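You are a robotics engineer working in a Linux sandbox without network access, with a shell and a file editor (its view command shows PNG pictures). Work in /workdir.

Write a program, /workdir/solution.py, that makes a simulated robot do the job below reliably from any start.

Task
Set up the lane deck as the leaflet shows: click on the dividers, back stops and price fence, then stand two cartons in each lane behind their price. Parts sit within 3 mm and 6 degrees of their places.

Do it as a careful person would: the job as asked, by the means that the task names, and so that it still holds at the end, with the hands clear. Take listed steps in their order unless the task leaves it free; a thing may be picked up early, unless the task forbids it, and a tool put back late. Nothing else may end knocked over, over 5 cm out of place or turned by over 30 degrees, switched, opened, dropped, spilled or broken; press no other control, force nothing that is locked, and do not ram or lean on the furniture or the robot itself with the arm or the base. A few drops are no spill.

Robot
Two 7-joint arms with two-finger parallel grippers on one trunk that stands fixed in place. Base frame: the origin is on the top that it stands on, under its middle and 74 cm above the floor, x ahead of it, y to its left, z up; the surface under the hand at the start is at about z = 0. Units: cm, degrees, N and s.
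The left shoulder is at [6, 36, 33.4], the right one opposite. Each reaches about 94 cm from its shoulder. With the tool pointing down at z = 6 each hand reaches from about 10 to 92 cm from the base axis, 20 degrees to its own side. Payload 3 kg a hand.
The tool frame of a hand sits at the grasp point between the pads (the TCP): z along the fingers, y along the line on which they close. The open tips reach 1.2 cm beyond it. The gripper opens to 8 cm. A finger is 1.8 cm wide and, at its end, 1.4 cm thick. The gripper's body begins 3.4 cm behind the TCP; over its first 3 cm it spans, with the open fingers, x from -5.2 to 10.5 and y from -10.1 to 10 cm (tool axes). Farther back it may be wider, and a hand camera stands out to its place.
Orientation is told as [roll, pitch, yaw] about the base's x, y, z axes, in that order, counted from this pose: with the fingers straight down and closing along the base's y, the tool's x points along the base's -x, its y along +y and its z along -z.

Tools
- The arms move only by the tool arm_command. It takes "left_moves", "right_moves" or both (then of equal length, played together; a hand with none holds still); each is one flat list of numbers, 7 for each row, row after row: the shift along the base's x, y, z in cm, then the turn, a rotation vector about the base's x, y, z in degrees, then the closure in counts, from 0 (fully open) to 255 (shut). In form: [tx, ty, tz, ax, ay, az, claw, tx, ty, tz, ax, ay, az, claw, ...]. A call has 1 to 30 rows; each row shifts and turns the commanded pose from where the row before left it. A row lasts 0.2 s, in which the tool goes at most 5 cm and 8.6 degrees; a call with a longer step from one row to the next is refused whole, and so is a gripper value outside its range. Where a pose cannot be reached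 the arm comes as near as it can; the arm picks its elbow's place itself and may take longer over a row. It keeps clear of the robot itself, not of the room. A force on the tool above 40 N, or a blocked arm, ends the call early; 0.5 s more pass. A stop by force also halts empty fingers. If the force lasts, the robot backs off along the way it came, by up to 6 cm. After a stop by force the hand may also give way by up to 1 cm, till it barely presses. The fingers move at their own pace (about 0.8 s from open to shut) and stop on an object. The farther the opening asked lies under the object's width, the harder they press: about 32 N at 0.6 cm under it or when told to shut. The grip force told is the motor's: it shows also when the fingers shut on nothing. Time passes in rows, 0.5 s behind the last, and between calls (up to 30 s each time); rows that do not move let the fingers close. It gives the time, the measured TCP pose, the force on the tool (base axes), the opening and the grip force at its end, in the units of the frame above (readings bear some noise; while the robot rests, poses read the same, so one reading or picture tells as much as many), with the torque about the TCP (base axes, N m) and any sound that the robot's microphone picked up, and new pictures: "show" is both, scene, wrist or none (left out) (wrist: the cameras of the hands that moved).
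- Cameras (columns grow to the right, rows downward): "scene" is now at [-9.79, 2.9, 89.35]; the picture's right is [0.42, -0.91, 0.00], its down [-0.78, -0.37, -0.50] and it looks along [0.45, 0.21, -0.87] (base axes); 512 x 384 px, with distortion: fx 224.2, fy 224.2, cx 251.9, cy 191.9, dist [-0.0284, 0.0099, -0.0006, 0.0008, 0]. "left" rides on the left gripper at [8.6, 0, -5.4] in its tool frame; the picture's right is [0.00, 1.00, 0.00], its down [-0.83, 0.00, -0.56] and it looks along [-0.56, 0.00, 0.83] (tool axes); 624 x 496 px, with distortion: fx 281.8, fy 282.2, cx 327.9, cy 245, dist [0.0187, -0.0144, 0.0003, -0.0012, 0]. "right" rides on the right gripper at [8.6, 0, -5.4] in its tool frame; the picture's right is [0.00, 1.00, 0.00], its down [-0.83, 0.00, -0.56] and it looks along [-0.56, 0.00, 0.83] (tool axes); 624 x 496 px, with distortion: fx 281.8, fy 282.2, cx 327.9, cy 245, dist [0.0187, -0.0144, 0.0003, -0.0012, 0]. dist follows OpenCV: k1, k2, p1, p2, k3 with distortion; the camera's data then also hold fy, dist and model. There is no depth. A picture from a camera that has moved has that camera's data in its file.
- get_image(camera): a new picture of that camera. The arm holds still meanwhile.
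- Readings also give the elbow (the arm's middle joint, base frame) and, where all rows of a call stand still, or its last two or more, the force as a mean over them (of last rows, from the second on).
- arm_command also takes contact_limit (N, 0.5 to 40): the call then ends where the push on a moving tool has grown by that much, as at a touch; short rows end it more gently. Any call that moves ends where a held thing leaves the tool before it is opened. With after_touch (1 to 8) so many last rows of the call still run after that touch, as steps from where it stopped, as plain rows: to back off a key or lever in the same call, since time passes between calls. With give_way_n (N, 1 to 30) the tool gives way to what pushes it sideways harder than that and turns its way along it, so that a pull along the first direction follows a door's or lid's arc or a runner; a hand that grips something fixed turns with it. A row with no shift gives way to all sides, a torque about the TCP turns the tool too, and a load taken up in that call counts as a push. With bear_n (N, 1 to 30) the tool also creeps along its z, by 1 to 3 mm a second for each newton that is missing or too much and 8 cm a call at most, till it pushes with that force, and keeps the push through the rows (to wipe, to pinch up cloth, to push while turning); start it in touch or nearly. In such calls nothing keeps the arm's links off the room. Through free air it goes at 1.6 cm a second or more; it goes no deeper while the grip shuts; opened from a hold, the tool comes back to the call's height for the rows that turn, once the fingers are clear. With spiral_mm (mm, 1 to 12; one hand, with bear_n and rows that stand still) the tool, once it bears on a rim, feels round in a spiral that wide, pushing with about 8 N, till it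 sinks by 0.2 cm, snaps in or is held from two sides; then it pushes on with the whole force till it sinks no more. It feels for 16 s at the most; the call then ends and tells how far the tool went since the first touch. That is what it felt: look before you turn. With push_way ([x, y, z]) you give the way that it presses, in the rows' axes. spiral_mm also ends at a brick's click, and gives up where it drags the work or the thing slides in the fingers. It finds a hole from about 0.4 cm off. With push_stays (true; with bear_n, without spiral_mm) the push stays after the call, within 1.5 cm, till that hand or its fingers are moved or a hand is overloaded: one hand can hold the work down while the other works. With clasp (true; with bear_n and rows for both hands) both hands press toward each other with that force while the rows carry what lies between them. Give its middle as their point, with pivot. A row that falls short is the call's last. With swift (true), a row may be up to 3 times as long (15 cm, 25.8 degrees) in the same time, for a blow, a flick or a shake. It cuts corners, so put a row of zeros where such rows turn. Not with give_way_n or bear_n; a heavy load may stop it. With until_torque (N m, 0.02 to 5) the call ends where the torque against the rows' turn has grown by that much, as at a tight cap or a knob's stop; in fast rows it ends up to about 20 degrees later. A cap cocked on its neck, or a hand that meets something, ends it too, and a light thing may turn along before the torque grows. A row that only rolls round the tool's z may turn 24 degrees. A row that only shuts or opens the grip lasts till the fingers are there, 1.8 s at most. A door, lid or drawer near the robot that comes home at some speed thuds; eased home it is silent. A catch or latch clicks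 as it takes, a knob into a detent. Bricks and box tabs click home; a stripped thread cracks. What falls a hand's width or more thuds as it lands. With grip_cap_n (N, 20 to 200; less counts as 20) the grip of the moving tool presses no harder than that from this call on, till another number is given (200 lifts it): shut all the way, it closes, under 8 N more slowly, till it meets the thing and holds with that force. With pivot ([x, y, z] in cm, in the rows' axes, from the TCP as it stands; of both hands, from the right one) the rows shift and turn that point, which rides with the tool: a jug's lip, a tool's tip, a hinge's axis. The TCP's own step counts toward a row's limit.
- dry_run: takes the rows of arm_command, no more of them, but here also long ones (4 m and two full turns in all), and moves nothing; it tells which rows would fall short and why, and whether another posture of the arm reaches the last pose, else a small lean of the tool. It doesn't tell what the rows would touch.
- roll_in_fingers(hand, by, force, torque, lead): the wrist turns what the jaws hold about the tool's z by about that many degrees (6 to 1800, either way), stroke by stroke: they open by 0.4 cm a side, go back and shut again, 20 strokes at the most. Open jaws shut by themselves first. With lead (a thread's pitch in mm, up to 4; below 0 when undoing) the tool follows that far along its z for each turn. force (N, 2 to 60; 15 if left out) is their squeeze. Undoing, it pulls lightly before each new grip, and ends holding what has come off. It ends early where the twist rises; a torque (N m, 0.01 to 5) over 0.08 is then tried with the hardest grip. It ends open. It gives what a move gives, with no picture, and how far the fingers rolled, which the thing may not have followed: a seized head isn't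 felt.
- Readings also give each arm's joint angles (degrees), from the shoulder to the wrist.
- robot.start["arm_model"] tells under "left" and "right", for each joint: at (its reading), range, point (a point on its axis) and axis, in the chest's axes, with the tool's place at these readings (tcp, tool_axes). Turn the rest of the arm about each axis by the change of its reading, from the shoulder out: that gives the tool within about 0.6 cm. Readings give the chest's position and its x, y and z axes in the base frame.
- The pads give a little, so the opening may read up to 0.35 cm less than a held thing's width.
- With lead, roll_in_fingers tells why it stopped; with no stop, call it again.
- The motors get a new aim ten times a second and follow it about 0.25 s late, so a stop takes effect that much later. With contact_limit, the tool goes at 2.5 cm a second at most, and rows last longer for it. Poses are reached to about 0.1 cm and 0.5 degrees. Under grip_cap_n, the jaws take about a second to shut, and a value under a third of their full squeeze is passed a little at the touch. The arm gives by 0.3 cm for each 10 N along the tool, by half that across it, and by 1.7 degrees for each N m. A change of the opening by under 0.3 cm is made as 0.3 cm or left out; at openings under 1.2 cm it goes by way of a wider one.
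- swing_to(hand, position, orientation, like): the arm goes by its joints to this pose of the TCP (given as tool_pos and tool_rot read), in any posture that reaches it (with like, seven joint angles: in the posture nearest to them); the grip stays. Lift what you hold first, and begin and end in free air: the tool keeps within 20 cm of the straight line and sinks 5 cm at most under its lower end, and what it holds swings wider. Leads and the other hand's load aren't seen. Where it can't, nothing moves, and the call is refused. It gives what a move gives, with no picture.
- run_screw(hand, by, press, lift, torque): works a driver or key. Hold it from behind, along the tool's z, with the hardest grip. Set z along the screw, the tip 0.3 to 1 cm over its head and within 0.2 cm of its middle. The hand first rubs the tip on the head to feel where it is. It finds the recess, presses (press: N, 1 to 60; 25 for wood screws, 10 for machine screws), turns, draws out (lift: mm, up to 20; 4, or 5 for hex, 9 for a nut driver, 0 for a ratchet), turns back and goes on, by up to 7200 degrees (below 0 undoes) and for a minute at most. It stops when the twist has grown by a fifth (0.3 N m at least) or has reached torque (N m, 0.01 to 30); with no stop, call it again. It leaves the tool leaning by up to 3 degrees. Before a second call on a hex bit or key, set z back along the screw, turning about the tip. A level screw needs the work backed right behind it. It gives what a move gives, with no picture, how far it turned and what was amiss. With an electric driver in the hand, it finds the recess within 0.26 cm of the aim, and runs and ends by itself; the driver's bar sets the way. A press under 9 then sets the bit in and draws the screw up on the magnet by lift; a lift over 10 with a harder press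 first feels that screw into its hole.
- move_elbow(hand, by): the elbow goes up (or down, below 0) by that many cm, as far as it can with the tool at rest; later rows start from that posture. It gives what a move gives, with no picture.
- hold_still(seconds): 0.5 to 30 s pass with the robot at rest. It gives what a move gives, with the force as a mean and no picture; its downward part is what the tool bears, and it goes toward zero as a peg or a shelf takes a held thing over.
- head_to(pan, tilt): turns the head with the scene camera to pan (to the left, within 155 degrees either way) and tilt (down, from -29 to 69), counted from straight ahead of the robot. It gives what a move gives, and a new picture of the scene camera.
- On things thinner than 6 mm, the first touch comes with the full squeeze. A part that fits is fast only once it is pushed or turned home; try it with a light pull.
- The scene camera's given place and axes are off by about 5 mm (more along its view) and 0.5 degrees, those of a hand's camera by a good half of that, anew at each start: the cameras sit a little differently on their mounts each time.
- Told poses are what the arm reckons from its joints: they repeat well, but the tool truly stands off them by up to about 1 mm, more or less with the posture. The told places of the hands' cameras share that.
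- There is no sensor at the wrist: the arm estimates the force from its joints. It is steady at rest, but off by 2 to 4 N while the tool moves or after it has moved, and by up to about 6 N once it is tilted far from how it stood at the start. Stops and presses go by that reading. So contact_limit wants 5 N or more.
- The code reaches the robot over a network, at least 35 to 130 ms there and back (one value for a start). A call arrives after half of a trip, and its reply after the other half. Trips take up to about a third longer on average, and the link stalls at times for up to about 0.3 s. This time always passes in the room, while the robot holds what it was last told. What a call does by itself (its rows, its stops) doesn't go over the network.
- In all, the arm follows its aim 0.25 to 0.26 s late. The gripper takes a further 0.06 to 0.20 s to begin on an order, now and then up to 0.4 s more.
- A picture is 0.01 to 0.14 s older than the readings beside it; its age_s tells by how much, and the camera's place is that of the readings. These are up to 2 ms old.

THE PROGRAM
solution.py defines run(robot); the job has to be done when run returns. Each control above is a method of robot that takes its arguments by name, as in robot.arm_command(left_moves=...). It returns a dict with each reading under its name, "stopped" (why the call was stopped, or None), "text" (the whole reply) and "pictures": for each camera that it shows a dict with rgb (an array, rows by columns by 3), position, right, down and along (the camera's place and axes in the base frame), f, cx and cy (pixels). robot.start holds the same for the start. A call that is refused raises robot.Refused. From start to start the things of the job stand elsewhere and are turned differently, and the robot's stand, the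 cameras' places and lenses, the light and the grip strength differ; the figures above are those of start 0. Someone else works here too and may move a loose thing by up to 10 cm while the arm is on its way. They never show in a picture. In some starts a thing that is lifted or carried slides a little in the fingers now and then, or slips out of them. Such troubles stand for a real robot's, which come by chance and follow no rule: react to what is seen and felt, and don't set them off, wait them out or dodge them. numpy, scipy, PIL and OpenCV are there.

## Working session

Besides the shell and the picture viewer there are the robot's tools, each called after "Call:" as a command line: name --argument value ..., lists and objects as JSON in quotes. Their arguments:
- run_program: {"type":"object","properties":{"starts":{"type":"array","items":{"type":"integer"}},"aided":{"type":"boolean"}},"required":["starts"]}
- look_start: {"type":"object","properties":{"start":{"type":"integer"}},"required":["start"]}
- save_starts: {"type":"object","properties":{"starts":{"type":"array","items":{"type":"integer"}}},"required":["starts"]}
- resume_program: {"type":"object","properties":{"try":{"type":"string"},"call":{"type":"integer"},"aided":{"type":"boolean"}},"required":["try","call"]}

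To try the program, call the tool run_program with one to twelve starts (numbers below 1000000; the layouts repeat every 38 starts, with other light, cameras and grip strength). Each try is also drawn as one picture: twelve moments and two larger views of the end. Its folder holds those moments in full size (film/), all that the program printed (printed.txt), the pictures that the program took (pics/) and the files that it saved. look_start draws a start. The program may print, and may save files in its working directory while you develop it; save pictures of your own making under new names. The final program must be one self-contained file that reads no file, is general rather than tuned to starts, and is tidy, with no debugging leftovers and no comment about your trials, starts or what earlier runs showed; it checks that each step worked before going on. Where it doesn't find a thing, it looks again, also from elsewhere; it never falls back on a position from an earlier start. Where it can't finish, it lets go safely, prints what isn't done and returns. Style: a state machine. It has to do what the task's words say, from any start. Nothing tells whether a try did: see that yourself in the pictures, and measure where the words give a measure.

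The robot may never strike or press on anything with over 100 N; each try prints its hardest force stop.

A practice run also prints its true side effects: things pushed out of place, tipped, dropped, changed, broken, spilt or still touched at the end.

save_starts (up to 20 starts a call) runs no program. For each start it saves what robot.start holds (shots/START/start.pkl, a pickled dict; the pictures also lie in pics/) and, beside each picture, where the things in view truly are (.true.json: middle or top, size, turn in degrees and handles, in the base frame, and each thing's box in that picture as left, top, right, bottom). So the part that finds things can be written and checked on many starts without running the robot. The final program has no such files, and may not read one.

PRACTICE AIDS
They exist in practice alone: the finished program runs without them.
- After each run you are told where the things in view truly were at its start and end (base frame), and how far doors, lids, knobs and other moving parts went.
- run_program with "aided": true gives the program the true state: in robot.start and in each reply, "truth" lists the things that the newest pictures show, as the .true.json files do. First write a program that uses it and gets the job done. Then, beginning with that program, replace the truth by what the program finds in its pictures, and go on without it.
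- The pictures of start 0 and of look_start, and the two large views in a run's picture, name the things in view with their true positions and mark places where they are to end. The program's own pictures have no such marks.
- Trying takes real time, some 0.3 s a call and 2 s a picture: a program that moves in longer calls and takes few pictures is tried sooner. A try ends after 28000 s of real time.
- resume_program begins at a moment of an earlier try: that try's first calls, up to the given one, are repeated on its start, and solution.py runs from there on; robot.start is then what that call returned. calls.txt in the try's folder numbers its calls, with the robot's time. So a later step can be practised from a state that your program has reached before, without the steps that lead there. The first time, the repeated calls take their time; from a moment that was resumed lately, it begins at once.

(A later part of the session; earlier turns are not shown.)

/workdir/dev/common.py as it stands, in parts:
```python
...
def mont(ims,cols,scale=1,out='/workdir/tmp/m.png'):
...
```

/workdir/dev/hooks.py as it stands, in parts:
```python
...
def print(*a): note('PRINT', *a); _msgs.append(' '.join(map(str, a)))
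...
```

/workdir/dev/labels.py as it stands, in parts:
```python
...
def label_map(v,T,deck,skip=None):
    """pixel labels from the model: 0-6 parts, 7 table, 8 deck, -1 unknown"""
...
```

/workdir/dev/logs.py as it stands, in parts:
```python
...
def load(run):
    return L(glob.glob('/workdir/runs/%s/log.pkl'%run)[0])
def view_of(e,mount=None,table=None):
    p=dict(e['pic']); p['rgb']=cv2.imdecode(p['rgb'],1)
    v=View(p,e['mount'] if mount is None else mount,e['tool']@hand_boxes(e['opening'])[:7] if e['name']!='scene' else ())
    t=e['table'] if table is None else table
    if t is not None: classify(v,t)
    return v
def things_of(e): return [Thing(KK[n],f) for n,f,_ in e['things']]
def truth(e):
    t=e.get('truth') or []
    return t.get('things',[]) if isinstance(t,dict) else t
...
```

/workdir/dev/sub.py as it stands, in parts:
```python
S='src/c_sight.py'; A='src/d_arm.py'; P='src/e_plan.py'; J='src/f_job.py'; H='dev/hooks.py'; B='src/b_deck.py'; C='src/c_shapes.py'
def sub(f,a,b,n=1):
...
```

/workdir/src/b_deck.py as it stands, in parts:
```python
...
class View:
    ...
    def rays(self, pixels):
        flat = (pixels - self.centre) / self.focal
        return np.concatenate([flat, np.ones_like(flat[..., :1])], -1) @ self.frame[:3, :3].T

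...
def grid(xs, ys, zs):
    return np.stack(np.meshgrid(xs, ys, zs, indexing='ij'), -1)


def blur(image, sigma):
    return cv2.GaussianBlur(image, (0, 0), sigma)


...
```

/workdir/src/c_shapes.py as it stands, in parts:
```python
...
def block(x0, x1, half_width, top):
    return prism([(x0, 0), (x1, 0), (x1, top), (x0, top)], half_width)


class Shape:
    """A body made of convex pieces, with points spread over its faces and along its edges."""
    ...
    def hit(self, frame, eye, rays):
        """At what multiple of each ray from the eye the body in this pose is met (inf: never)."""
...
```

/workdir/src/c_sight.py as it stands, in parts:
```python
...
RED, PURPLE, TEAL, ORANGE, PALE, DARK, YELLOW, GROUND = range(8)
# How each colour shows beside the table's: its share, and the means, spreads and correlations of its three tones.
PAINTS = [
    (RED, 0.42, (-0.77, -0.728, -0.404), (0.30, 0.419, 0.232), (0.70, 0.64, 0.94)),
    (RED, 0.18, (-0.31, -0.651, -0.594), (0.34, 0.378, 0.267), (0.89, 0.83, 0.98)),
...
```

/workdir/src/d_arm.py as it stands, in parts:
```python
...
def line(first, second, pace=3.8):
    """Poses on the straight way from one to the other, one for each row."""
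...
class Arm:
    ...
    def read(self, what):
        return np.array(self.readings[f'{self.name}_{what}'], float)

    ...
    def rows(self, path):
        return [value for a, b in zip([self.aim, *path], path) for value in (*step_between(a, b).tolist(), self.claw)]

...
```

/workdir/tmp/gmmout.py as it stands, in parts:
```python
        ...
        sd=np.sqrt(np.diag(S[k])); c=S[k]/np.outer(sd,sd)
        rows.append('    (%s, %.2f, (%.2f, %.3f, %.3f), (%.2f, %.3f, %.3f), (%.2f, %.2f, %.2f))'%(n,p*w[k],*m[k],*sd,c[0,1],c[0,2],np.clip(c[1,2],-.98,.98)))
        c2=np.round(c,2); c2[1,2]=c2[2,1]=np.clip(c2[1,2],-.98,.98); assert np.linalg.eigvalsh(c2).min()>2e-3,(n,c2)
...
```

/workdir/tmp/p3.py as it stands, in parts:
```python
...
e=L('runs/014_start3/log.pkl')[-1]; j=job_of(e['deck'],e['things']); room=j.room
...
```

Call:
run_program --starts '[1,2,5,6,7,10,11,12]' --aided true

```text
start 1: the program ran to its end; ended at 969 s after 565 calls; force stops 0; side effects: none; picture: runs/018_start1/film.png
truly, at the start (base frame, cm): rose soap carton middle [42.0, -27.7, 4.3], turned -7.0 degrees; rose soap carton middle [41.7, -37.0, 4.3], turned -8.0 degrees; air freshener carton middle [24.4, -26.4, 3.9], turned -98.0 degrees; air freshener carton middle [25.3, -34.3, 3.9], turned -117.0 degrees; flush block carton middle [56.1, -16.4, 3.5], turned -126.0 degrees; flush block carton middle [59.3, -32.3, 3.5], turned -86.0 degrees; moth ball carton middle [31.8, -22.7, 3.7], turned -87.0 degrees; moth ball carton middle [33.8, -35.2, 3.7], turned -85.0 degrees; lane divider middle [28.8, 43.3, 2.0], turned -83.0 degrees; lane divider middle [29.4, 36.5, 2.0], turned -87.0 degrees; lane divider middle [31.6, 30.8, 2.0], turned -92.0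 degrees; lane divider middle [33.1, 26.5, 2.0], turned -94.0 degrees; lane divider middle [34.5, 22.4, 2.0], turned -91.0 degrees; back stop middle [41.2, 38.3, 2.8], turned -114.0 degrees; back stop middle [45.6, 16.8, 2.8], turned -97.0 degrees; back stop middle [44.5, 28.2, 2.8], turned -108.0 degrees
truly, at the end (base frame, cm): rose soap carton middle [31.2, 12.7, 5.7], turned -90.0 degrees; rose soap carton middle [28.1, 12.6, 5.7], turned -90.0 degrees; air freshener carton middle [31.9, 4.9, 5.3], turned -90.0 degrees; air freshener carton middle [28.6, 4.9, 5.3], turned 90.0 degrees; flush block carton middle [28.7, -2.9, 4.9], turned 90.0 degrees; flush block carton middle [32.7, -2.8, 4.9], turned -90.0 degrees; moth ball carton middle [31.5, -10.4, 5.1], turned -90.0 degrees; moth ball carton middle [28.4, -10.5, 5.1], turned -91.0 degrees; lane divider middle [33.4, 16.4, 3.4], turned -90.0 degrees; lane divider middle [33.4, 8.7, 3.4], turned -90.0 degrees; lane divider middle [33.4, 1.0, 3.4], turned -90.0 degrees; lane divider middle [33.4, -6.7, 3.4], turned -90.0 degrees; lane divider middle [33.4, -14.4, 3.4], turned -90.0 degrees; back stop middle [35.1, 4.8, 4.2], turned -90.0 degrees; back stop middle [34.7, -10.6, 4.2], turned -90.0 degrees; back stop middle [35.9, -2.9, 4.2], turned -90.0 degrees
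air freshener carton: it is not where it was seen | air freshener carton: it is not where it was seen | air freshener carton: it is not where it was seen | air freshener carton: it is not where it was seen | the lane deck is set up cpu 128

start 2: the program ran to its end; ended at 1013 s after 556 calls; force stops 0; side effects: none; picture: runs/018_start2/film.png
truly, at the start (base frame, cm): rose soap carton middle [42.5, -28.1, 4.3], turned -101.0 degrees; rose soap carton middle [41.7, -39.0, 4.3], turned -74.0 degrees; air freshener carton middle [13.3, -18.4, 3.9], turned 135.0 degrees; air freshener carton middle [20.4, -27.4, 3.9], turned -86.0 degrees; flush block carton middle [49.4, -22.0, 3.5], turned -87.0 degrees; flush block carton middle [60.9, -35.9, 3.5], turned -69.0 degrees; moth ball carton middle [36.3, -27.9, 3.7], turned -79.0 degrees; moth ball carton middle [34.0, -36.2, 3.7], turned 143.0 degrees; lane divider middle [24.6, 39.1, 2.0], turned -97.0 degrees; lane divider middle [28.6, 33.2, 2.0], turned -73.0 degrees; lane divider middle [33.3, 27.3, 2.0], turned -87.0 degrees; lane divider middle [33.9, 21.7, 2.0], turned -92.0 degrees; lane divider middle [28.1, 16.9, 2.0], turned -93.0 degrees; back stop middle [55.9, 20.9, 2.8], turned -114.0 degrees; back stop middle [45.2, 22.0, 2.8], turned -90.0 degrees; back stop middle [48.1, 31.9, 2.8], turned -72.0 degrees
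truly, at the end (base frame, cm): rose soap carton middle [31.1, 7.6, 5.7], turned 90.0 degrees; rose soap carton middle [28.0, 7.5, 5.7], turned 90.0 degrees; air freshener carton middle [28.4, -0.1, 5.3], turned -90.0 degrees; air freshener carton middle [32.1, -0.1, 5.3], turned -90.0 degrees; flush block carton middle [32.5, -7.8, 4.9], turned -90.0 degrees; flush block carton middle [28.4, -7.8, 4.9], turned 90.0 degrees; moth ball carton middle [31.6, -15.5, 5.1], turned -90.0 degrees; moth ball carton middle [28.2, -15.4, 5.1], turned -90.0 degrees; lane divider middle [33.4, 11.4, 3.4], turned -90.0 degrees; lane divider middle [33.4, 3.7, 3.4], turned -90.0 degrees; lane divider middle [33.4, -4.0, 3.4], turned -90.0 degrees; lane divider middle [33.4, -19.4, 3.4], turned 90.0 degrees; lane divider middle [33.4, -11.7, 3.4], turned -90.0 degrees; back stop middle [34.3, 7.6, 4.2], turned -90.0 degrees; price fence middle [25.8, -4.0, 3.1], turned -90.0 degrees; zero tile middle [29.0, -104.0, 3.7], turned -90.0 degrees
divider: it slipped from the fingers | flush block carton: it is not where it was seen | the lane deck is set up cpu 122

start 5: the simulator could not run this start; take another

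start 6: the program ran to its end; ended at 851 s after 392 calls; force stops 0; side effects: none; picture: runs/018_start6/film.png
truly, at the start (base frame, cm): rose soap carton middle [43.0, -10.5, 4.3], turned -116.0 degrees; rose soap carton middle [39.4, -28.2, 4.3], turned -105.0 degrees; air freshener carton middle [16.3, -7.6, 3.9], turned -96.0 degrees; air freshener carton middle [19.2, -18.9, 3.9], turned -111.0 degrees; flush block carton middle [49.7, -14.5, 3.5], turned -96.0 degrees; flush block carton middle [54.7, -22.9, 3.5], turned -119.0 degrees; moth ball carton middle [35.4, -15.4, 3.7], turned -86.0 degrees; moth ball carton middle [31.4, -27.2, 3.7], turned -89.0 degrees; lane divider middle [32.5, 41.5, 2.0], turned -93.0 degrees; lane divider middle [33.5, 36.7, 2.0], turned -89.0 degrees; lane divider middle [34.7, 32.8, 2.0], turned -87.0 degrees; back stop middle [33.3, 50.2, 2.8], turned -112.0 degrees; back stop middle [44.1, 32.5, 2.8], turned -100.0 degrees; back stop middle [59.2, 34.0, 2.8], turned -108.0 degrees; back stop middle [38.9, 47.2, 2.8], turned -119.0 degrees; price fence middle [45.9, 12.3, 1.7], turned -93.0 degrees
truly, at the end (base frame, cm): rose soap carton middle [43.0, -10.5, 4.3], turned -116.0 degrees; rose soap carton middle [39.4, -28.2, 4.3], turned -105.0 degrees; air freshener carton middle [16.3, -7.6, 3.9], turned -96.0 degrees; air freshener carton middle [19.2, -18.9, 3.9], turned -111.0 degrees; flush block carton middle [49.7, -14.5, 3.5], turned -96.0 degrees; flush block carton middle [54.7, -22.9, 3.5], turned -119.0 degrees; moth ball carton middle [35.4, -15.4, 3.7], turned -86.0 degrees; moth ball carton middle [31.4, -27.2, 3.7], turned -89.0 degrees; lane divider middle [22.1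, 54.0, 2.0], turned -82.0 degrees; lane divider middle [21.8, 48.1, 2.0], turned -109.0 degrees; lane divider middle [32.5, 41.5, 2.0], turned -93.0 degrees; lane divider middle [33.5, 36.7, 2.0], turned -89.0 degrees; lane divider middle [34.7, 32.8, 2.0], turned -87.0 degrees; back stop middle [33.3, 50.2, 2.8], turned -112.0 degrees; back stop middle [44.1, 32.5, 2.8], turned -100.0 degrees; back stop middle [59.2, 34.0, 2.8], turned -108.0 degrees
r: it is not where it was seen | divider: it is not where it was seen | not done: divider 5, divider 4, divider 3, divider 2, divider 1, back stop 4, back stop 3, back stop 2, back stop 1, price fence, rear flush block carton, rear moth ball carton, rear air freshener carton, rear rose soap carton, front flush block carton, front moth ball carton, front air freshener carton, front rose soap carton cpu 132

start 7: the program ran to its end; ended at 396 s after 226 calls; force stops 0; side effects: none; picture: runs/018_start7/film.png
truly, at the start (base frame, cm): rose soap carton middle [44.7, -31.1, 4.3], turned -98.0 degrees; rose soap carton middle [41.0, -44.1, 4.3], turned -83.0 degrees; air freshener carton middle [16.3, -24.1, 3.9], turned -129.0 degrees; air freshener carton middle [29.1, -31.3, 3.9], turned -55.0 degrees; flush block carton middle [52.1, -28.4, 3.5], turned -108.0 degrees; flush block carton middle [48.1, -39.1, 3.5], turned -105.0 degrees; moth ball carton middle [36.3, -27.4, 3.7], turned -88.0 degrees; moth ball carton middle [33.7, -41.1, 3.7], turned -109.0 degrees; lane divider middle [27.1, 38.8, 2.0], turned -71.0 degrees; lane divider middle [29.5, 31.3, 2.0], turned -95.0 degrees; lane divider middle [32.3, 26.5, 2.0], turned -94.0 degrees; lane divider middle [23.0, 21.4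, 2.0], turned -91.0 degrees; lane divider middle [29.4, 17.2, 2.0], turned -91.0 degrees; back stop middle [41.4, 34.1, 2.8], turned -64.0 degrees; back stop middle [40.0, 20.2, 2.8], turned -86.0 degrees; back stop middle [57.2, 33.2, 2.8], turned -86.0 degrees
truly, at the end (base frame, cm): rose soap carton middle [44.7, -31.1, 4.3], turned -98.0 degrees; rose soap carton middle [41.0, -44.1, 4.3], turned -83.0 degrees; air freshener carton middle [16.3, -24.1, 3.9], turned -129.0 degrees; air freshener carton middle [29.1, -31.3, 3.9], turned -55.0 degrees; flush block carton middle [52.1, -28.4, 3.5], turned -108.0 degrees; flush block carton middle [48.1, -39.1, 3.5], turned -105.0 degrees; moth ball carton middle [36.3, -27.4, 3.7], turned -88.0 degrees; moth ball carton middle [33.7, -41.1, 3.7], turned -109.0 degrees; lane divider middle [33.4, 3.7, 3.4], turned -90.0 degrees; lane divider middle [33.4, -4.0, 3.4], turned -90.0 degrees; lane divider middle [32.4, 28.3, 0.6], turned 91.0 degrees; lane divider middle [33.4, -11.7, 3.4], turned -89.0 degrees; lane divider middle [33.4, -19.4, 3.4], turned 90.0 degrees; back stop middle [48.3, 38.0, 2.8], turned 0.0 degrees; back stop middle [48.5, 20.0, 2.8], turned -135.0 degrees; back stop middle [57.2, 33.2, 2.8], turned -86.0 degrees
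divider: it slipped from the fingers | no way to set the divider 1 | not done: divider 1, back stop 4, back stop 3, back stop 2, back stop 1, price fence, rear flush block carton, rear moth ball carton, rear air freshener carton, rear rose soap carton, front flush block carton, front moth ball carton, front air freshener carton, front rose soap carton cpu 97

start 10: the simulator could not run this start; take another

start 11: the program did not end by itself; ended at 100 s after 76 calls; force stops 0; side effects: none; picture: runs/018_start11/film.png
truly, at the start (base frame, cm): rose soap carton middle [41.7, -4.1, 4.3], turned 69.0 degrees; rose soap carton middle [42.7, -14.1, 4.3], turned -73.0 degrees; air freshener carton middle [19.5, -5.3, 3.9], turned -104.0 degrees; air freshener carton middle [24.3, -13.7, 3.9], turned -80.0 degrees; flush block carton middle [52.2, -6.2, 3.5], turned -109.0 degrees; flush block carton middle [57.1, -15.6, 3.5], turned -86.0 degrees; moth ball carton middle [33.1, -6.7, 3.7], turned -86.0 degrees; moth ball carton middle [35.8, -17.8, 3.7], turned -122.0 degrees; lane divider middle [22.2, 61.2, 2.0], turned -79.0 degrees; lane divider middle [31.4, 56.6, 2.0], turned -87.0 degrees; lane divider middle [29.4, 52.5, 2.0], turned -94.0 degrees; lane divider middle [28.7, 48.4, 2.0], turned -94.0 degrees; lane divider middle [25.3, 43.7, 2.0], turned -83.0 degrees; back stop middle [35.9, 62.9, 2.8], turned -93.0 degrees; back stop middle [39.1, 45.0, 2.8], turned -100.0 degrees; back stop middle [59.5, 45.1, 2.8], turned -96.0 degrees
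truly, at the end (base frame, cm): rose soap carton middle [41.7, -4.1, 4.3], turned 69.0 degrees; rose soap carton middle [42.7, -14.1, 4.3], turned -73.0 degrees; air freshener carton middle [19.5, -5.3, 3.9], turned -104.0 degrees; air freshener carton middle [24.3, -13.7, 3.9], turned -80.0 degrees; flush block carton middle [52.2, -6.2, 3.5], turned -109.0 degrees; flush block carton middle [57.1, -15.6, 3.5], turned -86.0 degrees; moth ball carton middle [33.1, -6.7, 3.7], turned -86.0 degrees; moth ball carton middle [35.8, -17.8, 3.7], turned -122.0 degrees; lane divider middle [22.2, 61.2, 2.0], turned -79.0 degrees; lane divider middle [31.4, 56.6, 2.0], turned -87.0 degrees; lane divider middle [29.4, 52.5, 2.0], turned -94.0 degrees; lane divider middle [28.7, 48.4, 2.0], turned -94.0 degrees; lane divider middle [25.3, 43.7, 2.0], turned -83.0 degrees; back stop middle [35.9, 62.9, 2.8], turned -93.0 degrees; back stop middle [39.1, 45.0, 2.8], turned -100.0 degrees; back stop middle [59.5, 45.1, 2.8], turned -96.0 degrees

start 12: the program ran to its end; ended at 851 s after 509 calls; force stops 0; side effects: none; picture: runs/018_start12/film.png
truly, at the start (base frame, cm): rose soap carton middle [44.4, -2.1, 4.3], turned -102.0 degrees; rose soap carton middle [43.4, -16.4, 4.3], turned -56.0 degrees; air freshener carton middle [16.1, -3.8, 3.9], turned -94.0 degrees; air freshener carton middle [22.3, -9.6, 3.9], turned -94.0 degrees; flush block carton middle [55.3, -6.3, 3.5], turned -114.0 degrees; flush block carton middle [50.7, -17.3, 3.5], turned -92.0 degrees; moth ball carton middle [33.0, -2.4, 3.7], turned 133.0 degrees; moth ball carton middle [36.6, -13.7, 3.7], turned -75.0 degrees; lane divider middle [21.6, 63.4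, 2.0], turned -74.0 degrees; lane divider middle [28.4, 56.8, 2.0], turned -93.0 degrees; lane divider middle [30.9, 51.5, 2.0], turned -81.0 degrees; lane divider middle [31.4, 46.8, 2.0], turned -91.0 degrees; lane divider middle [36.2, 43.4, 2.0], turned -89.0 degrees; back stop middle [39.0, 62.4, 2.8], turned -101.0 degrees; back stop middle [43.4, 50.9, 2.8], turned -81.0 degrees; back stop middle [48.2, 61.0, 2.8], turned -79.0 degrees
truly, at the end (base frame, cm): rose soap carton middle [31.3, 32.5, 5.7], turned -90.0 degrees; rose soap carton middle [28.2, 32.6, 5.7], turned -90.0 degrees; air freshener carton middle [32.0, 24.8, 5.3], turned -90.0 degrees; air freshener carton middle [28.7, 24.8, 5.3], turned 90.0 degrees; flush block carton middle [32.6, 17.1, 4.9], turned 90.0 degrees; flush block carton middle [28.7, 17.2, 4.9], turned -90.0 degrees; moth ball carton middle [31.6, 9.3, 5.1], turned -90.0 degrees; moth ball carton middle [28.4, 9.5, 5.1], turned -90.0 degrees; lane divider middle [33.4, 21.0, 3.4], turned -90.0 degrees; lane divider middle [33.4, 13.3, 3.4], turned -90.0 degrees; lane divider middle [33.4, 5.6, 3.4], turned -90.0 degrees; lane divider middle [33.4, 36.4, 3.4], turned -90.0 degrees; lane divider middle [33.4, 28.7, 3.4], turned -90.0 degrees; back stop middle [34.3, 32.6, 4.2], turned -91.0 degrees; back stop middle [35.9, 17.2, 4.2], turned -90.0 degrees; back stop middle [35.1, 24.9, 4.2], turned -90.0 degrees
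the fence had to be drawn from the leaflet | the lane deck is set up cpu 120
```

```bash
cd /workdir && ls runs | grep 018; cat runs/018_start11/printed.txt | tail -5; tail -3 runs/018_start11/notes.txt | cut -c1-200; dmesg 2>/dev/null | tail -3; cat /sys/fs/cgroup/memory.events 2>/dev/null; free -m; cat /sys/fs/cgroup/memory.max /sys/fs/cgroup/memory.peak 2>/dev/null; for s in 1 2 6 7; do echo == $s; grep -B4 -E "PRINT.*(not where|slipped)" runs/018_start$s/notes.txt | grep -E "agree|TRUTH|PRINT|TEXT" | cut -c1-150 | head -9; done
```

```text
018_start1
018_start10
018_start11
018_start12
018_start2
018_start5
018_start6
018_start7
  #75 arm_c left rows=4 t=100.0 [34.55, 36.93, 29.84] [-0.1, 30.1, -0.2] F [-0.1, 0.7, -1.7] w 8.0 e 65.58 q [-4, -24, 2, 147, 0, 88, -2]
  #76 picture 20 left
STATE take_stock
               total        used        free      shared  buff/cache   available
Mem:            3984         335        3391          13         480        3649
Swap:              0           0           0
== 1
    TRUTH approach air freshener carton off(tool) [ 0.1 -0.   0.1] tilt 0 yaw -98.0 mine 83.1 
   agree approach air freshener carton [ 24.35 -26.31   3.9 ] 0.48 1.00 
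PRINT air freshener carton: it is not where it was seen
    TRUTH approach air freshener carton off(tool) [ 0.04 -0.1   0.04] tilt 0 yaw -98.0 mine 82.7 
   agree approach air freshener carton [ 24.34 -26.33   3.9 ] 0.45 1.00 
PRINT air freshener carton: it is not where it was seen
    TRUTH approach air freshener carton off(tool) [ 0.04 -0.1   0.04] tilt 0 yaw -98.0 mine 82.6 
   agree approach air freshener carton [ 24.34 -26.33   3.9 ] 0.49 1.00 
PRINT air freshener carton: it is not where it was seen
== 2
    TEXT left joints allow a turn about the tool's z of: [250.0, -110.0] | stopped in row 4 (left hand): the held thing left the tool; the commanded p
PRINT divider: it slipped from the fingers
    TRUTH approach flush block carton off(tool) [-0.05 -9.45 -0.02] tilt 0 yaw -88.0 mine -87.3 FAR
   agree approach flush block carton [ 49.34 -21.94   3.5 ] -0.42 1.00 
PRINT flush block carton: it is not where it was seen
== 6
    TRUTH approach divider off(tool) [-0.01  0.03  0.  ] tilt 0 yaw -87.0 mine -87.3 
   agree approach divider [34.75 32.79  2.  ] 0.21 1.00 
PRINT divider: it is not where it was seen
    TRUTH approach divider off(tool) [-0.01  0.04  0.  ] tilt 0 yaw -87.0 mine -87.2 
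   agree approach divider [34.74 32.8   2.  ] 0.05 1.00 
PRINT divider: it is not where it was seen
    TRUTH approach divider off(tool) [0.   0.03 0.  ] tilt 0 yaw -87.0 mine -87.2 
   agree approach divider [34.75 32.8   2.  ] 0.13 1.00 
PRINT divider: it is not where it was seen
== 7
    TEXT right joints allow a turn about the tool's z of: [90.0, -250.0] | stopped in row 7 (right hand): the held thing left the tool; the commanded 
PRINT divider: it slipped from the fingers
```

```bash
cd /workdir && cat > tmp/v2.py <<'E'
from dev.logs import *
ims=[]
for a in sys.argv[2:]:
    r,i=a.split(':'); e=load(r)[int(i)]; v=view_of(e); ims+=[v.rgb,cls(v)]; print(e['name'],e['table'])
mont(ims,2 if len(ims)<=4 else 4,float(sys.argv[1]))
E
a=$(grep -B3 -m1 "PRINT.*not where" runs/018_start1/notes.txt | grep -o "picture [0-9]*" | cut -d' ' -f2); b=$(grep -B3 -m1 "PRINT.*not where" runs/018_start6/notes.txt | grep -o "picture [0-9]*" | cut -d' ' -f2); echo $a $b; python3 -m tmp.v2 0.9 018_start1:$a 018_start6:$b
```

```text
67 21
approach [151.42 149.6  130.78]
approach [110.02 106.18  91.5 ]
```

View /workdir/tmp/m.png

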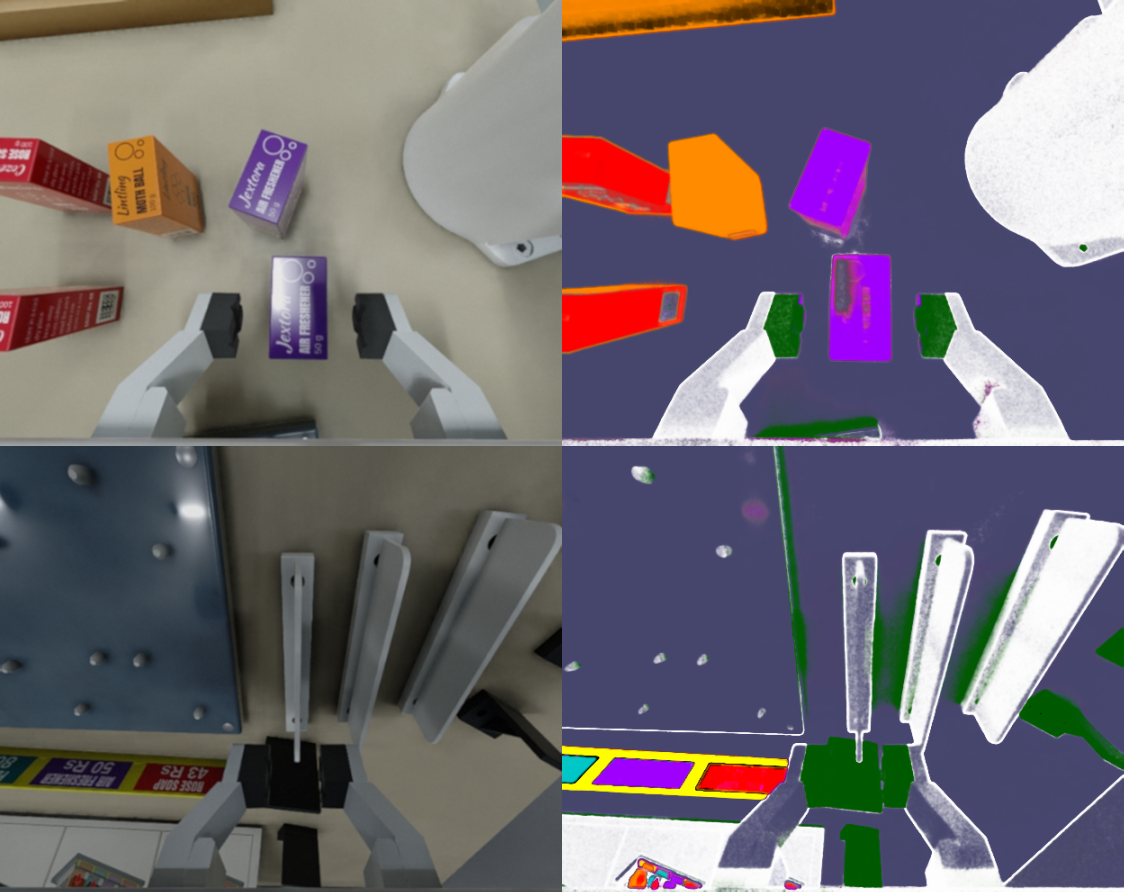

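```bash
cd /workdir && cat > tmp/col.py <<'E'
from dev.labels import *
import re
rng=np.random.default_rng(0)
for r in sys.argv[1:]:
    if os.path.exists('tmp/col/%s.pkl'%r): continue
    out=[]; log=load(r); first=next(e for e in log if e['things'] and len(e['things'])>20); tab={e['arm']:e['table'] for e in log if e.get('table') is not None}; mnt={e['arm']:e['mount'] for e in log if e['name']!='scene'}; per=[]
    for i,e in enumerate(log):
        if e['name'] in('scene','aim') or e['arm'] not in tab: continue
        src=e if e['table'] is not None else first; T=things_of(src)
        if len(T)<22: continue
        tr=[o for o in truth(e) if o['name'] in TN]
        if any(min(np.linalg.norm(t.middle-o['centre']) for t in T if t.kind is TN[o['name']])>.45 for o in tr): continue
        p=dict(e); p['table']=None; v=view_of(p,mnt[e['arm']]); lab=label_map(v,T,src['deck']); rel=blur(v.rgb,.8)[::2,::2]/tab[e['arm']]
        H_,W_=lab.shape; rays=v.rays(grid(np.arange(W_)*2,np.arange(H_)*2,[0])[:,:,0,:2].transpose(1,0,2)); on=np.isfinite(Shape(block(-9.3,7.4,17.8,1.4)).hit(src['deck'],v.eye,rays))
        if (lab==7).sum()>2000: x=rel[lab==7]; l=x.mean(1); x=x[(l>np.percentile(l,60))&(l<np.percentile(l,90))].mean(0); per.append((np.log(x.mean()),np.log(x[2]/x[0])))
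        for c in range(9):
            m=(lab==c)&(v.rgb[::2,::2].max(-1)<250); x=np.c_[rel[m],on[m]]; x=x[rng.permutation(len(x))[:min(150,len(x)//2)]]; out.append(np.c_[x,np.full(len(x),c),np.full(len(x),i)])
    per=np.array(per); print(r,len(per),'light',np.percentile(per[:,0],[0,10,50,90,100]),'hue',np.percentile(per[:,1],[0,50,100])*10,tab['left'],tab['right'])
    pickle.dump(np.float32(np.concatenate(out)),open('tmp/col/%s.pkl'%r,'wb'))
E
mkdir -p tmp/col; (python3 -m tmp.col 018_start1 018_start2 018_start6 018_start7 &  python3 -m tmp.col 018_start12 017_start5 015_start3 015_start4 010_start14; wait)
```

```text
018_start1 80 light [-0.17 -0.03  0.09  0.18  0.25] hue [-0.18  0.23  0.34] [186.94 176.57 150.65] [151.42 149.6  130.78]
018_start2 78 light [-0.13 -0.02  0.1   0.2   0.26] hue [-0.07  0.33  0.5 ] [127.11 127.52 111.57] [142.27 146.16 129.72]
018_start6 32 light [-0.06 -0.01  0.12  0.2   0.23] hue [0.26 0.36 0.5 ] [123.6  121.26 103.99] [110.02 106.18  91.5 ]
018_start7 34 light [-0.15 -0.07  0.04  0.09  0.13] hue [-0.08  0.07  0.12] [156.21 160.71 150.17] [163.13 163.19 150.65]
018_start12 78 light [-0.21 -0.05  0.03  0.1   0.17] hue [-0.36  0.11  0.23] [151.71 147.56 127.52] [150.71 141.8  120.92]
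017_start5 58 light [-0.11 -0.01  0.1   0.17  0.22] hue [0.13 0.4  0.51] [135.14 132.23 112.97] [125.1  125.19 107.94]
015_start3 44 light [-0.18 -0.14  0.06  0.12  0.14] hue [-0.28  0.19  0.28] [166.67 162.51 138.49] [145.   144.71 125.37]
015_start4 24 light [-0.02  0.01  0.09  0.14  0.16] hue [0.   0.12 0.22] [144.88 144.09 128.59] [123.1  119.98 105.21]
010_start14 84 light [-0.12 -0.03  0.04  0.1   0.15] hue [0.03 0.17 0.26] [174.43 176.36 160.75] [139.43 143.27 133.15]
```

```bash
cd /workdir && cat > tmp/sc.py <<'E'
from dev.logs import *
ims=[]
for f in sorted(glob.glob('tmp/col/*.pkl')):
    D=L(f); r,g,b=np.log(D[:,:3]+.04).T; l=np.log(D[:,:3].mean(1)+.04); h=b-r; im=np.zeros((300,400,3),np.uint8); C=D[:,4]
    for i in np.random.permutation(len(D)):
        c={4:(255,255,255),5:(255,60,60),7:(230,200,0),8:(60,120,255)}.get(int(C[i]))
        if c: 
            x,y=int((l[i]+2.8)*110),int(250-h[i]*300)
            if 0<=x<400 and 0<=y<300: im[y,x]=c
    cv2.putText(im,f[8:-4],(2,12),0,.45,(0,255,0)); cv2.line(im,(308,0),(308,300),(60,60,60)); cv2.line(im,(0,250),(400,250),(60,60,60)); ims.append(im)
mont(ims,3)
E
python3 -m tmp.sc
```

```text
(no output)
```

View /workdir/tmp/m.png

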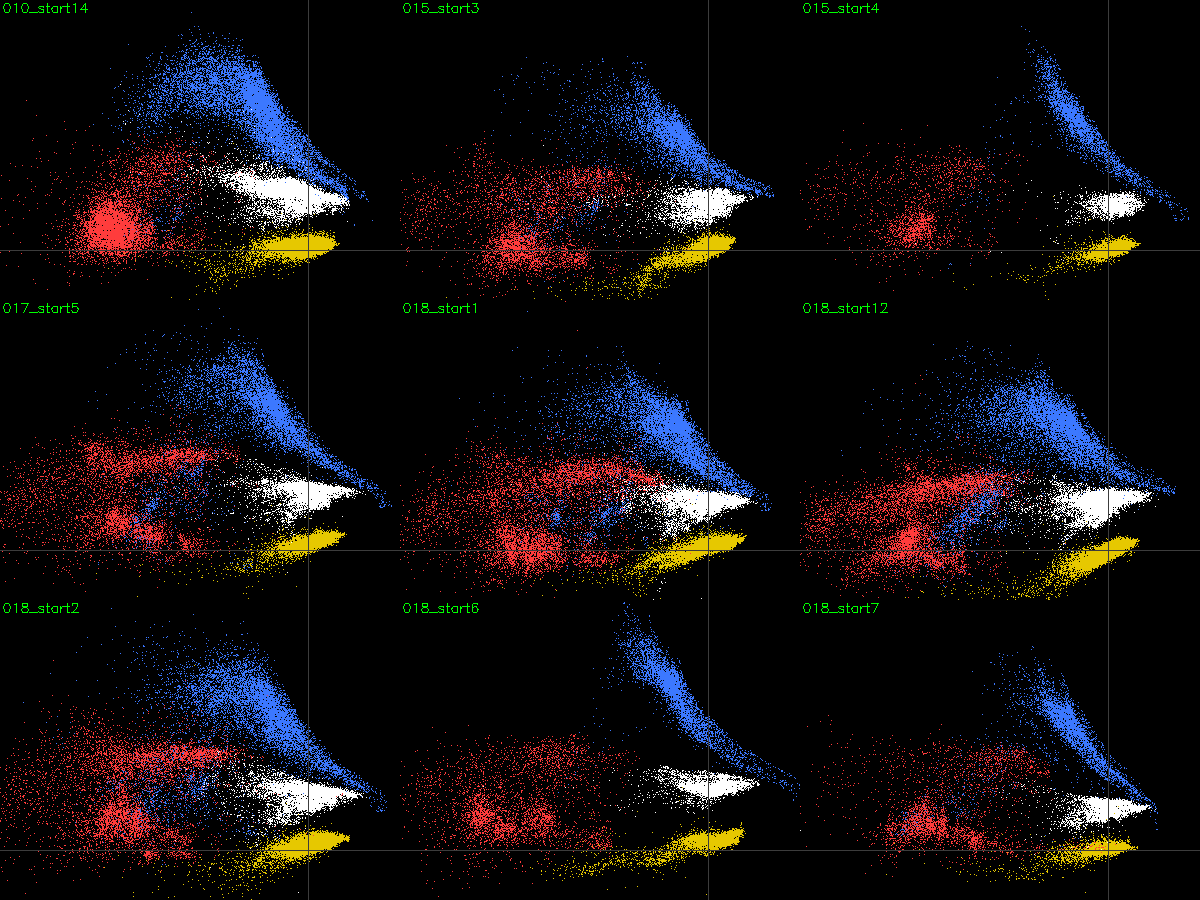

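```bash
cd /workdir && cat > tmp/gmm.py <<'E'
from dev.logs import *
DD=[L(f) for f in sorted(glob.glob('tmp/col/*.pkl'))]; rng=np.random.default_rng(1)
def feat(D):
    r,g,b=np.log(D[:,:3]+.04).T; return np.c_[np.log(D[:,:3].mean(1)+.04),b-r,g-(r+b)/2].astype(float)
def logp(x,w,m,S):
    d=x[:,None]-m; P=np.linalg.inv(S); return np.log(w)-.5*np.log(np.linalg.det(S))-.5*np.einsum('nki,kij,nkj->nk',d,P,d,optimize=True)
def fit(x,k):
    best=None
    for t in range(4):
        m=x[rng.choice(len(x),k)]; S=np.array([np.cov(x.T)]*k); w=np.ones(k)/k
        for it in range(40):
            l=logp(x,w,m,S); mx=l.max(1,keepdims=True); p=np.exp(l-mx); z=p.sum(1,keepdims=True)+np.exp(np.minimum(-7-mx,50)); p/=z
            n=p.sum(0); w=n/n.sum(); m=p.T@x/n[:,None]; d=x[:,None]-m; S=np.einsum('nk,nki,nkj->kij',p,d,d,optimize=True)/n[:,None,None]+np.diag([.08,.012,.008])**2
        s=np.mean(np.log(z)+mx)
        if best is None or s>best[0]: best=(s,w,m,S)
    return best[1:]
prior=np.array([.6,.6,.6,.6,1.5,1,.4,3,2.5]); K=[2,3,2,2,2,3,1,3,3]
X=[np.concatenate([(lambda x:x[rng.permutation(len(x))[:1000]])(feat(D[D[:,4]==c])) for D in DD]) for c in range(9)]
M=[fit(x,k) for x,k in zip(X,K)]
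for D in DD:
    F=feat(D); Lk=np.array([np.exp(logp(F,*m)).sum(1) for m in M]).T*prior; Lk[:,7]*=1-.95*D[:,3]; Lk[:,8]*=.05+.95*D[:,3]; P=Lk/(Lk.sum(1,keepdims=True)+3e-3); P[:,7]=P[:,8]=P[:,7:].sum(1)
    print(np.array([P[D[:,4]==c,c].mean() for c in range(9)]),'on deck',np.array([P[(D[:,4]==c)&(D[:,3]>0),c].mean() if ((D[:,4]==c)&(D[:,3]>0)).any() else 0 for c in (4,5)]))
N='RED PURPLE TEAL ORANGE PALE DARK YELLOW GROUND DECK_BLUE'.split(); rows=[]
for n,p,(w,m,S) in zip(N,prior,M):
    for k in np.argsort(-w):
        sd=np.sqrt(np.diag(S[k])); c=np.round(np.clip(S[k]/np.outer(sd,sd),-.98,.98),2); np.fill_diagonal(c,1)
        while np.linalg.eigvalsh(c).min()<5e-3: c=np.round(c-.01*np.sign(c),2); np.fill_diagonal(c,1)
        rows.append('    (%s, %.2f, (%.2f, %.3f, %.3f), (%.2f, %.3f, %.3f), (%.2f, %.2f, %.2f))'%(n,p*w[k],*m[k],*sd,c[0,1],c[0,2],c[1,2]))
s=open('src/c_sight.py').read(); a=s.index('PAINTS = ['); b=s.index(']\n',a)
open('src/c_sight.py','w').write(s[:a]+'PAINTS = [\n'+',\n'.join(rows)+s[b:])
E
python3 -m tmp.gmm; sed -n '/^PAINTS/,/]$/p' src/c_sight.py; grep -n "classes\|classify" src/*.py | grep -v "^src/c_sight" ; grep -n "barcode" -r tmp/*.py | head -3
```

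```text
[0.88 0.86 0.9  0.91 0.91 0.99 1.   0.98 0.94] on deck [0.89 0.  ]
[0.85 0.87 0.88 0.97 0.96 0.91 0.99 0.99 0.88] on deck [0.91 0.83]
[0.9  0.95 0.93 0.88 0.99 0.98 1.   0.99 0.94] on deck [0 0]
[0.86 0.93 0.94 0.85 0.92 0.95 1.   0.99 0.92] on deck [0.85 0.91]
[0.91 0.89 0.94 0.91 0.95 0.87 0.98 0.99 0.87] on deck [0.91 0.78]
[0.9  0.92 0.93 0.91 0.95 0.95 0.96 0.99 0.88] on deck [0.93 0.93]
[0.89 0.92 0.95 0.92 0.93 0.92 0.9  0.98 0.91] on deck [0.88 0.83]
[0.94 0.96 0.93 0.85 0.97 0.98 1.   0.96 0.99] on deck [0 0]
[0.9  0.95 0.97 0.9  0.97 0.88 1.   0.99 0.89] on deck [0 0]
PAINTS = [
    (RED, 0.42, (-0.77, -0.748, -0.429), (0.32, 0.448, 0.245), (0.69, 0.62, 0.94)),
    (RED, 0.18, (-0.27, -0.617, -0.587), (0.33, 0.391, 0.278), (0.89, 0.85, 0.98)),
    (PURPLE, 0.36, (-0.46, 0.346, -0.423), (0.42, 0.106, 0.174), (-0.10, 0.58, -0.78)),
    (PURPLE, 0.14, (-0.66, 0.543, -0.724), (0.35, 0.099, 0.174), (0.08, -0.25, -0.78)),
    (PURPLE, 0.11, (-0.38, 0.121, -0.102), (0.24, 0.058, 0.075), (0.11, -0.12, -0.59)),
    (TEAL, 0.43, (-0.77, 0.733, 0.257), (0.35, 0.400, 0.159), (-0.38, -0.43, 0.96)),
    (TEAL, 0.17, (-0.18, 1.120, 0.363), (0.25, 0.444, 0.200), (-0.77, -0.78, 0.98)),
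    (ORANGE, 0.41, (-0.63, -1.389, 0.116), (0.34, 0.388, 0.126), (0.40, 0.25, -0.69)),
    (ORANGE, 0.19, (-0.19, -0.246, -0.052), (0.44, 0.278, 0.035), (0.11, -0.63, -0.21)),
    (PALE, 1.41, (-0.02, 0.169, -0.029), (0.20, 0.037, 0.013), (0.03, -0.40, -0.42)),
    (PALE, 0.09, (-0.57, 0.176, -0.014), (0.30, 0.080, 0.020), (-0.24, -0.36, -0.08)),
    (DARK, 0.58, (-1.67, 0.061, 0.010), (0.38, 0.066, 0.024), (-0.23, 0.03, -0.45)),
    (DARK, 0.29, (-1.31, 0.261, -0.030), (0.38, 0.057, 0.020), (0.03, -0.10, -0.38)),
    (DARK, 0.13, (-2.13, 0.175, -0.008), (0.39, 0.120, 0.048), (0.22, -0.06, -0.18)),
    (YELLOW, 0.40, (-0.39, -1.442, 0.746), (0.29, 0.592, 0.291), (0.55, -0.54, -0.98)),
    (GROUND, 2.79, (0.02, 0.013, -0.007), (0.16, 0.025, 0.012), (0.42, -0.39, -0.50)),
    (GROUND, 0.18, (-0.54, -0.052, 0.018), (0.26, 0.041, 0.019), (0.35, -0.50, -0.46)),
    (GROUND, 0.03, (-0.96, -0.065, 0.011), (0.43, 0.097, 0.025), (0.33, -0.44, -0.19)),
    (DECK_BLUE, 1.22, (-0.38, 0.475, -0.011), (0.19, 0.088, 0.019), (-0.58, -0.52, 0.46)),
    (DECK_BLUE, 0.97, (-0.25, 0.367, -0.027), (0.40, 0.105, 0.019), (-0.85, -0.69, 0.63)),
    (DECK_BLUE, 0.31, (-1.12, 0.312, 0.008), (0.33, 0.186, 0.028), (0.28, -0.19, -0.59))]
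src/d_arm.py:265:            classify(view, self.table)
src/f_job.py:151:                classify(view, arm.table)
```

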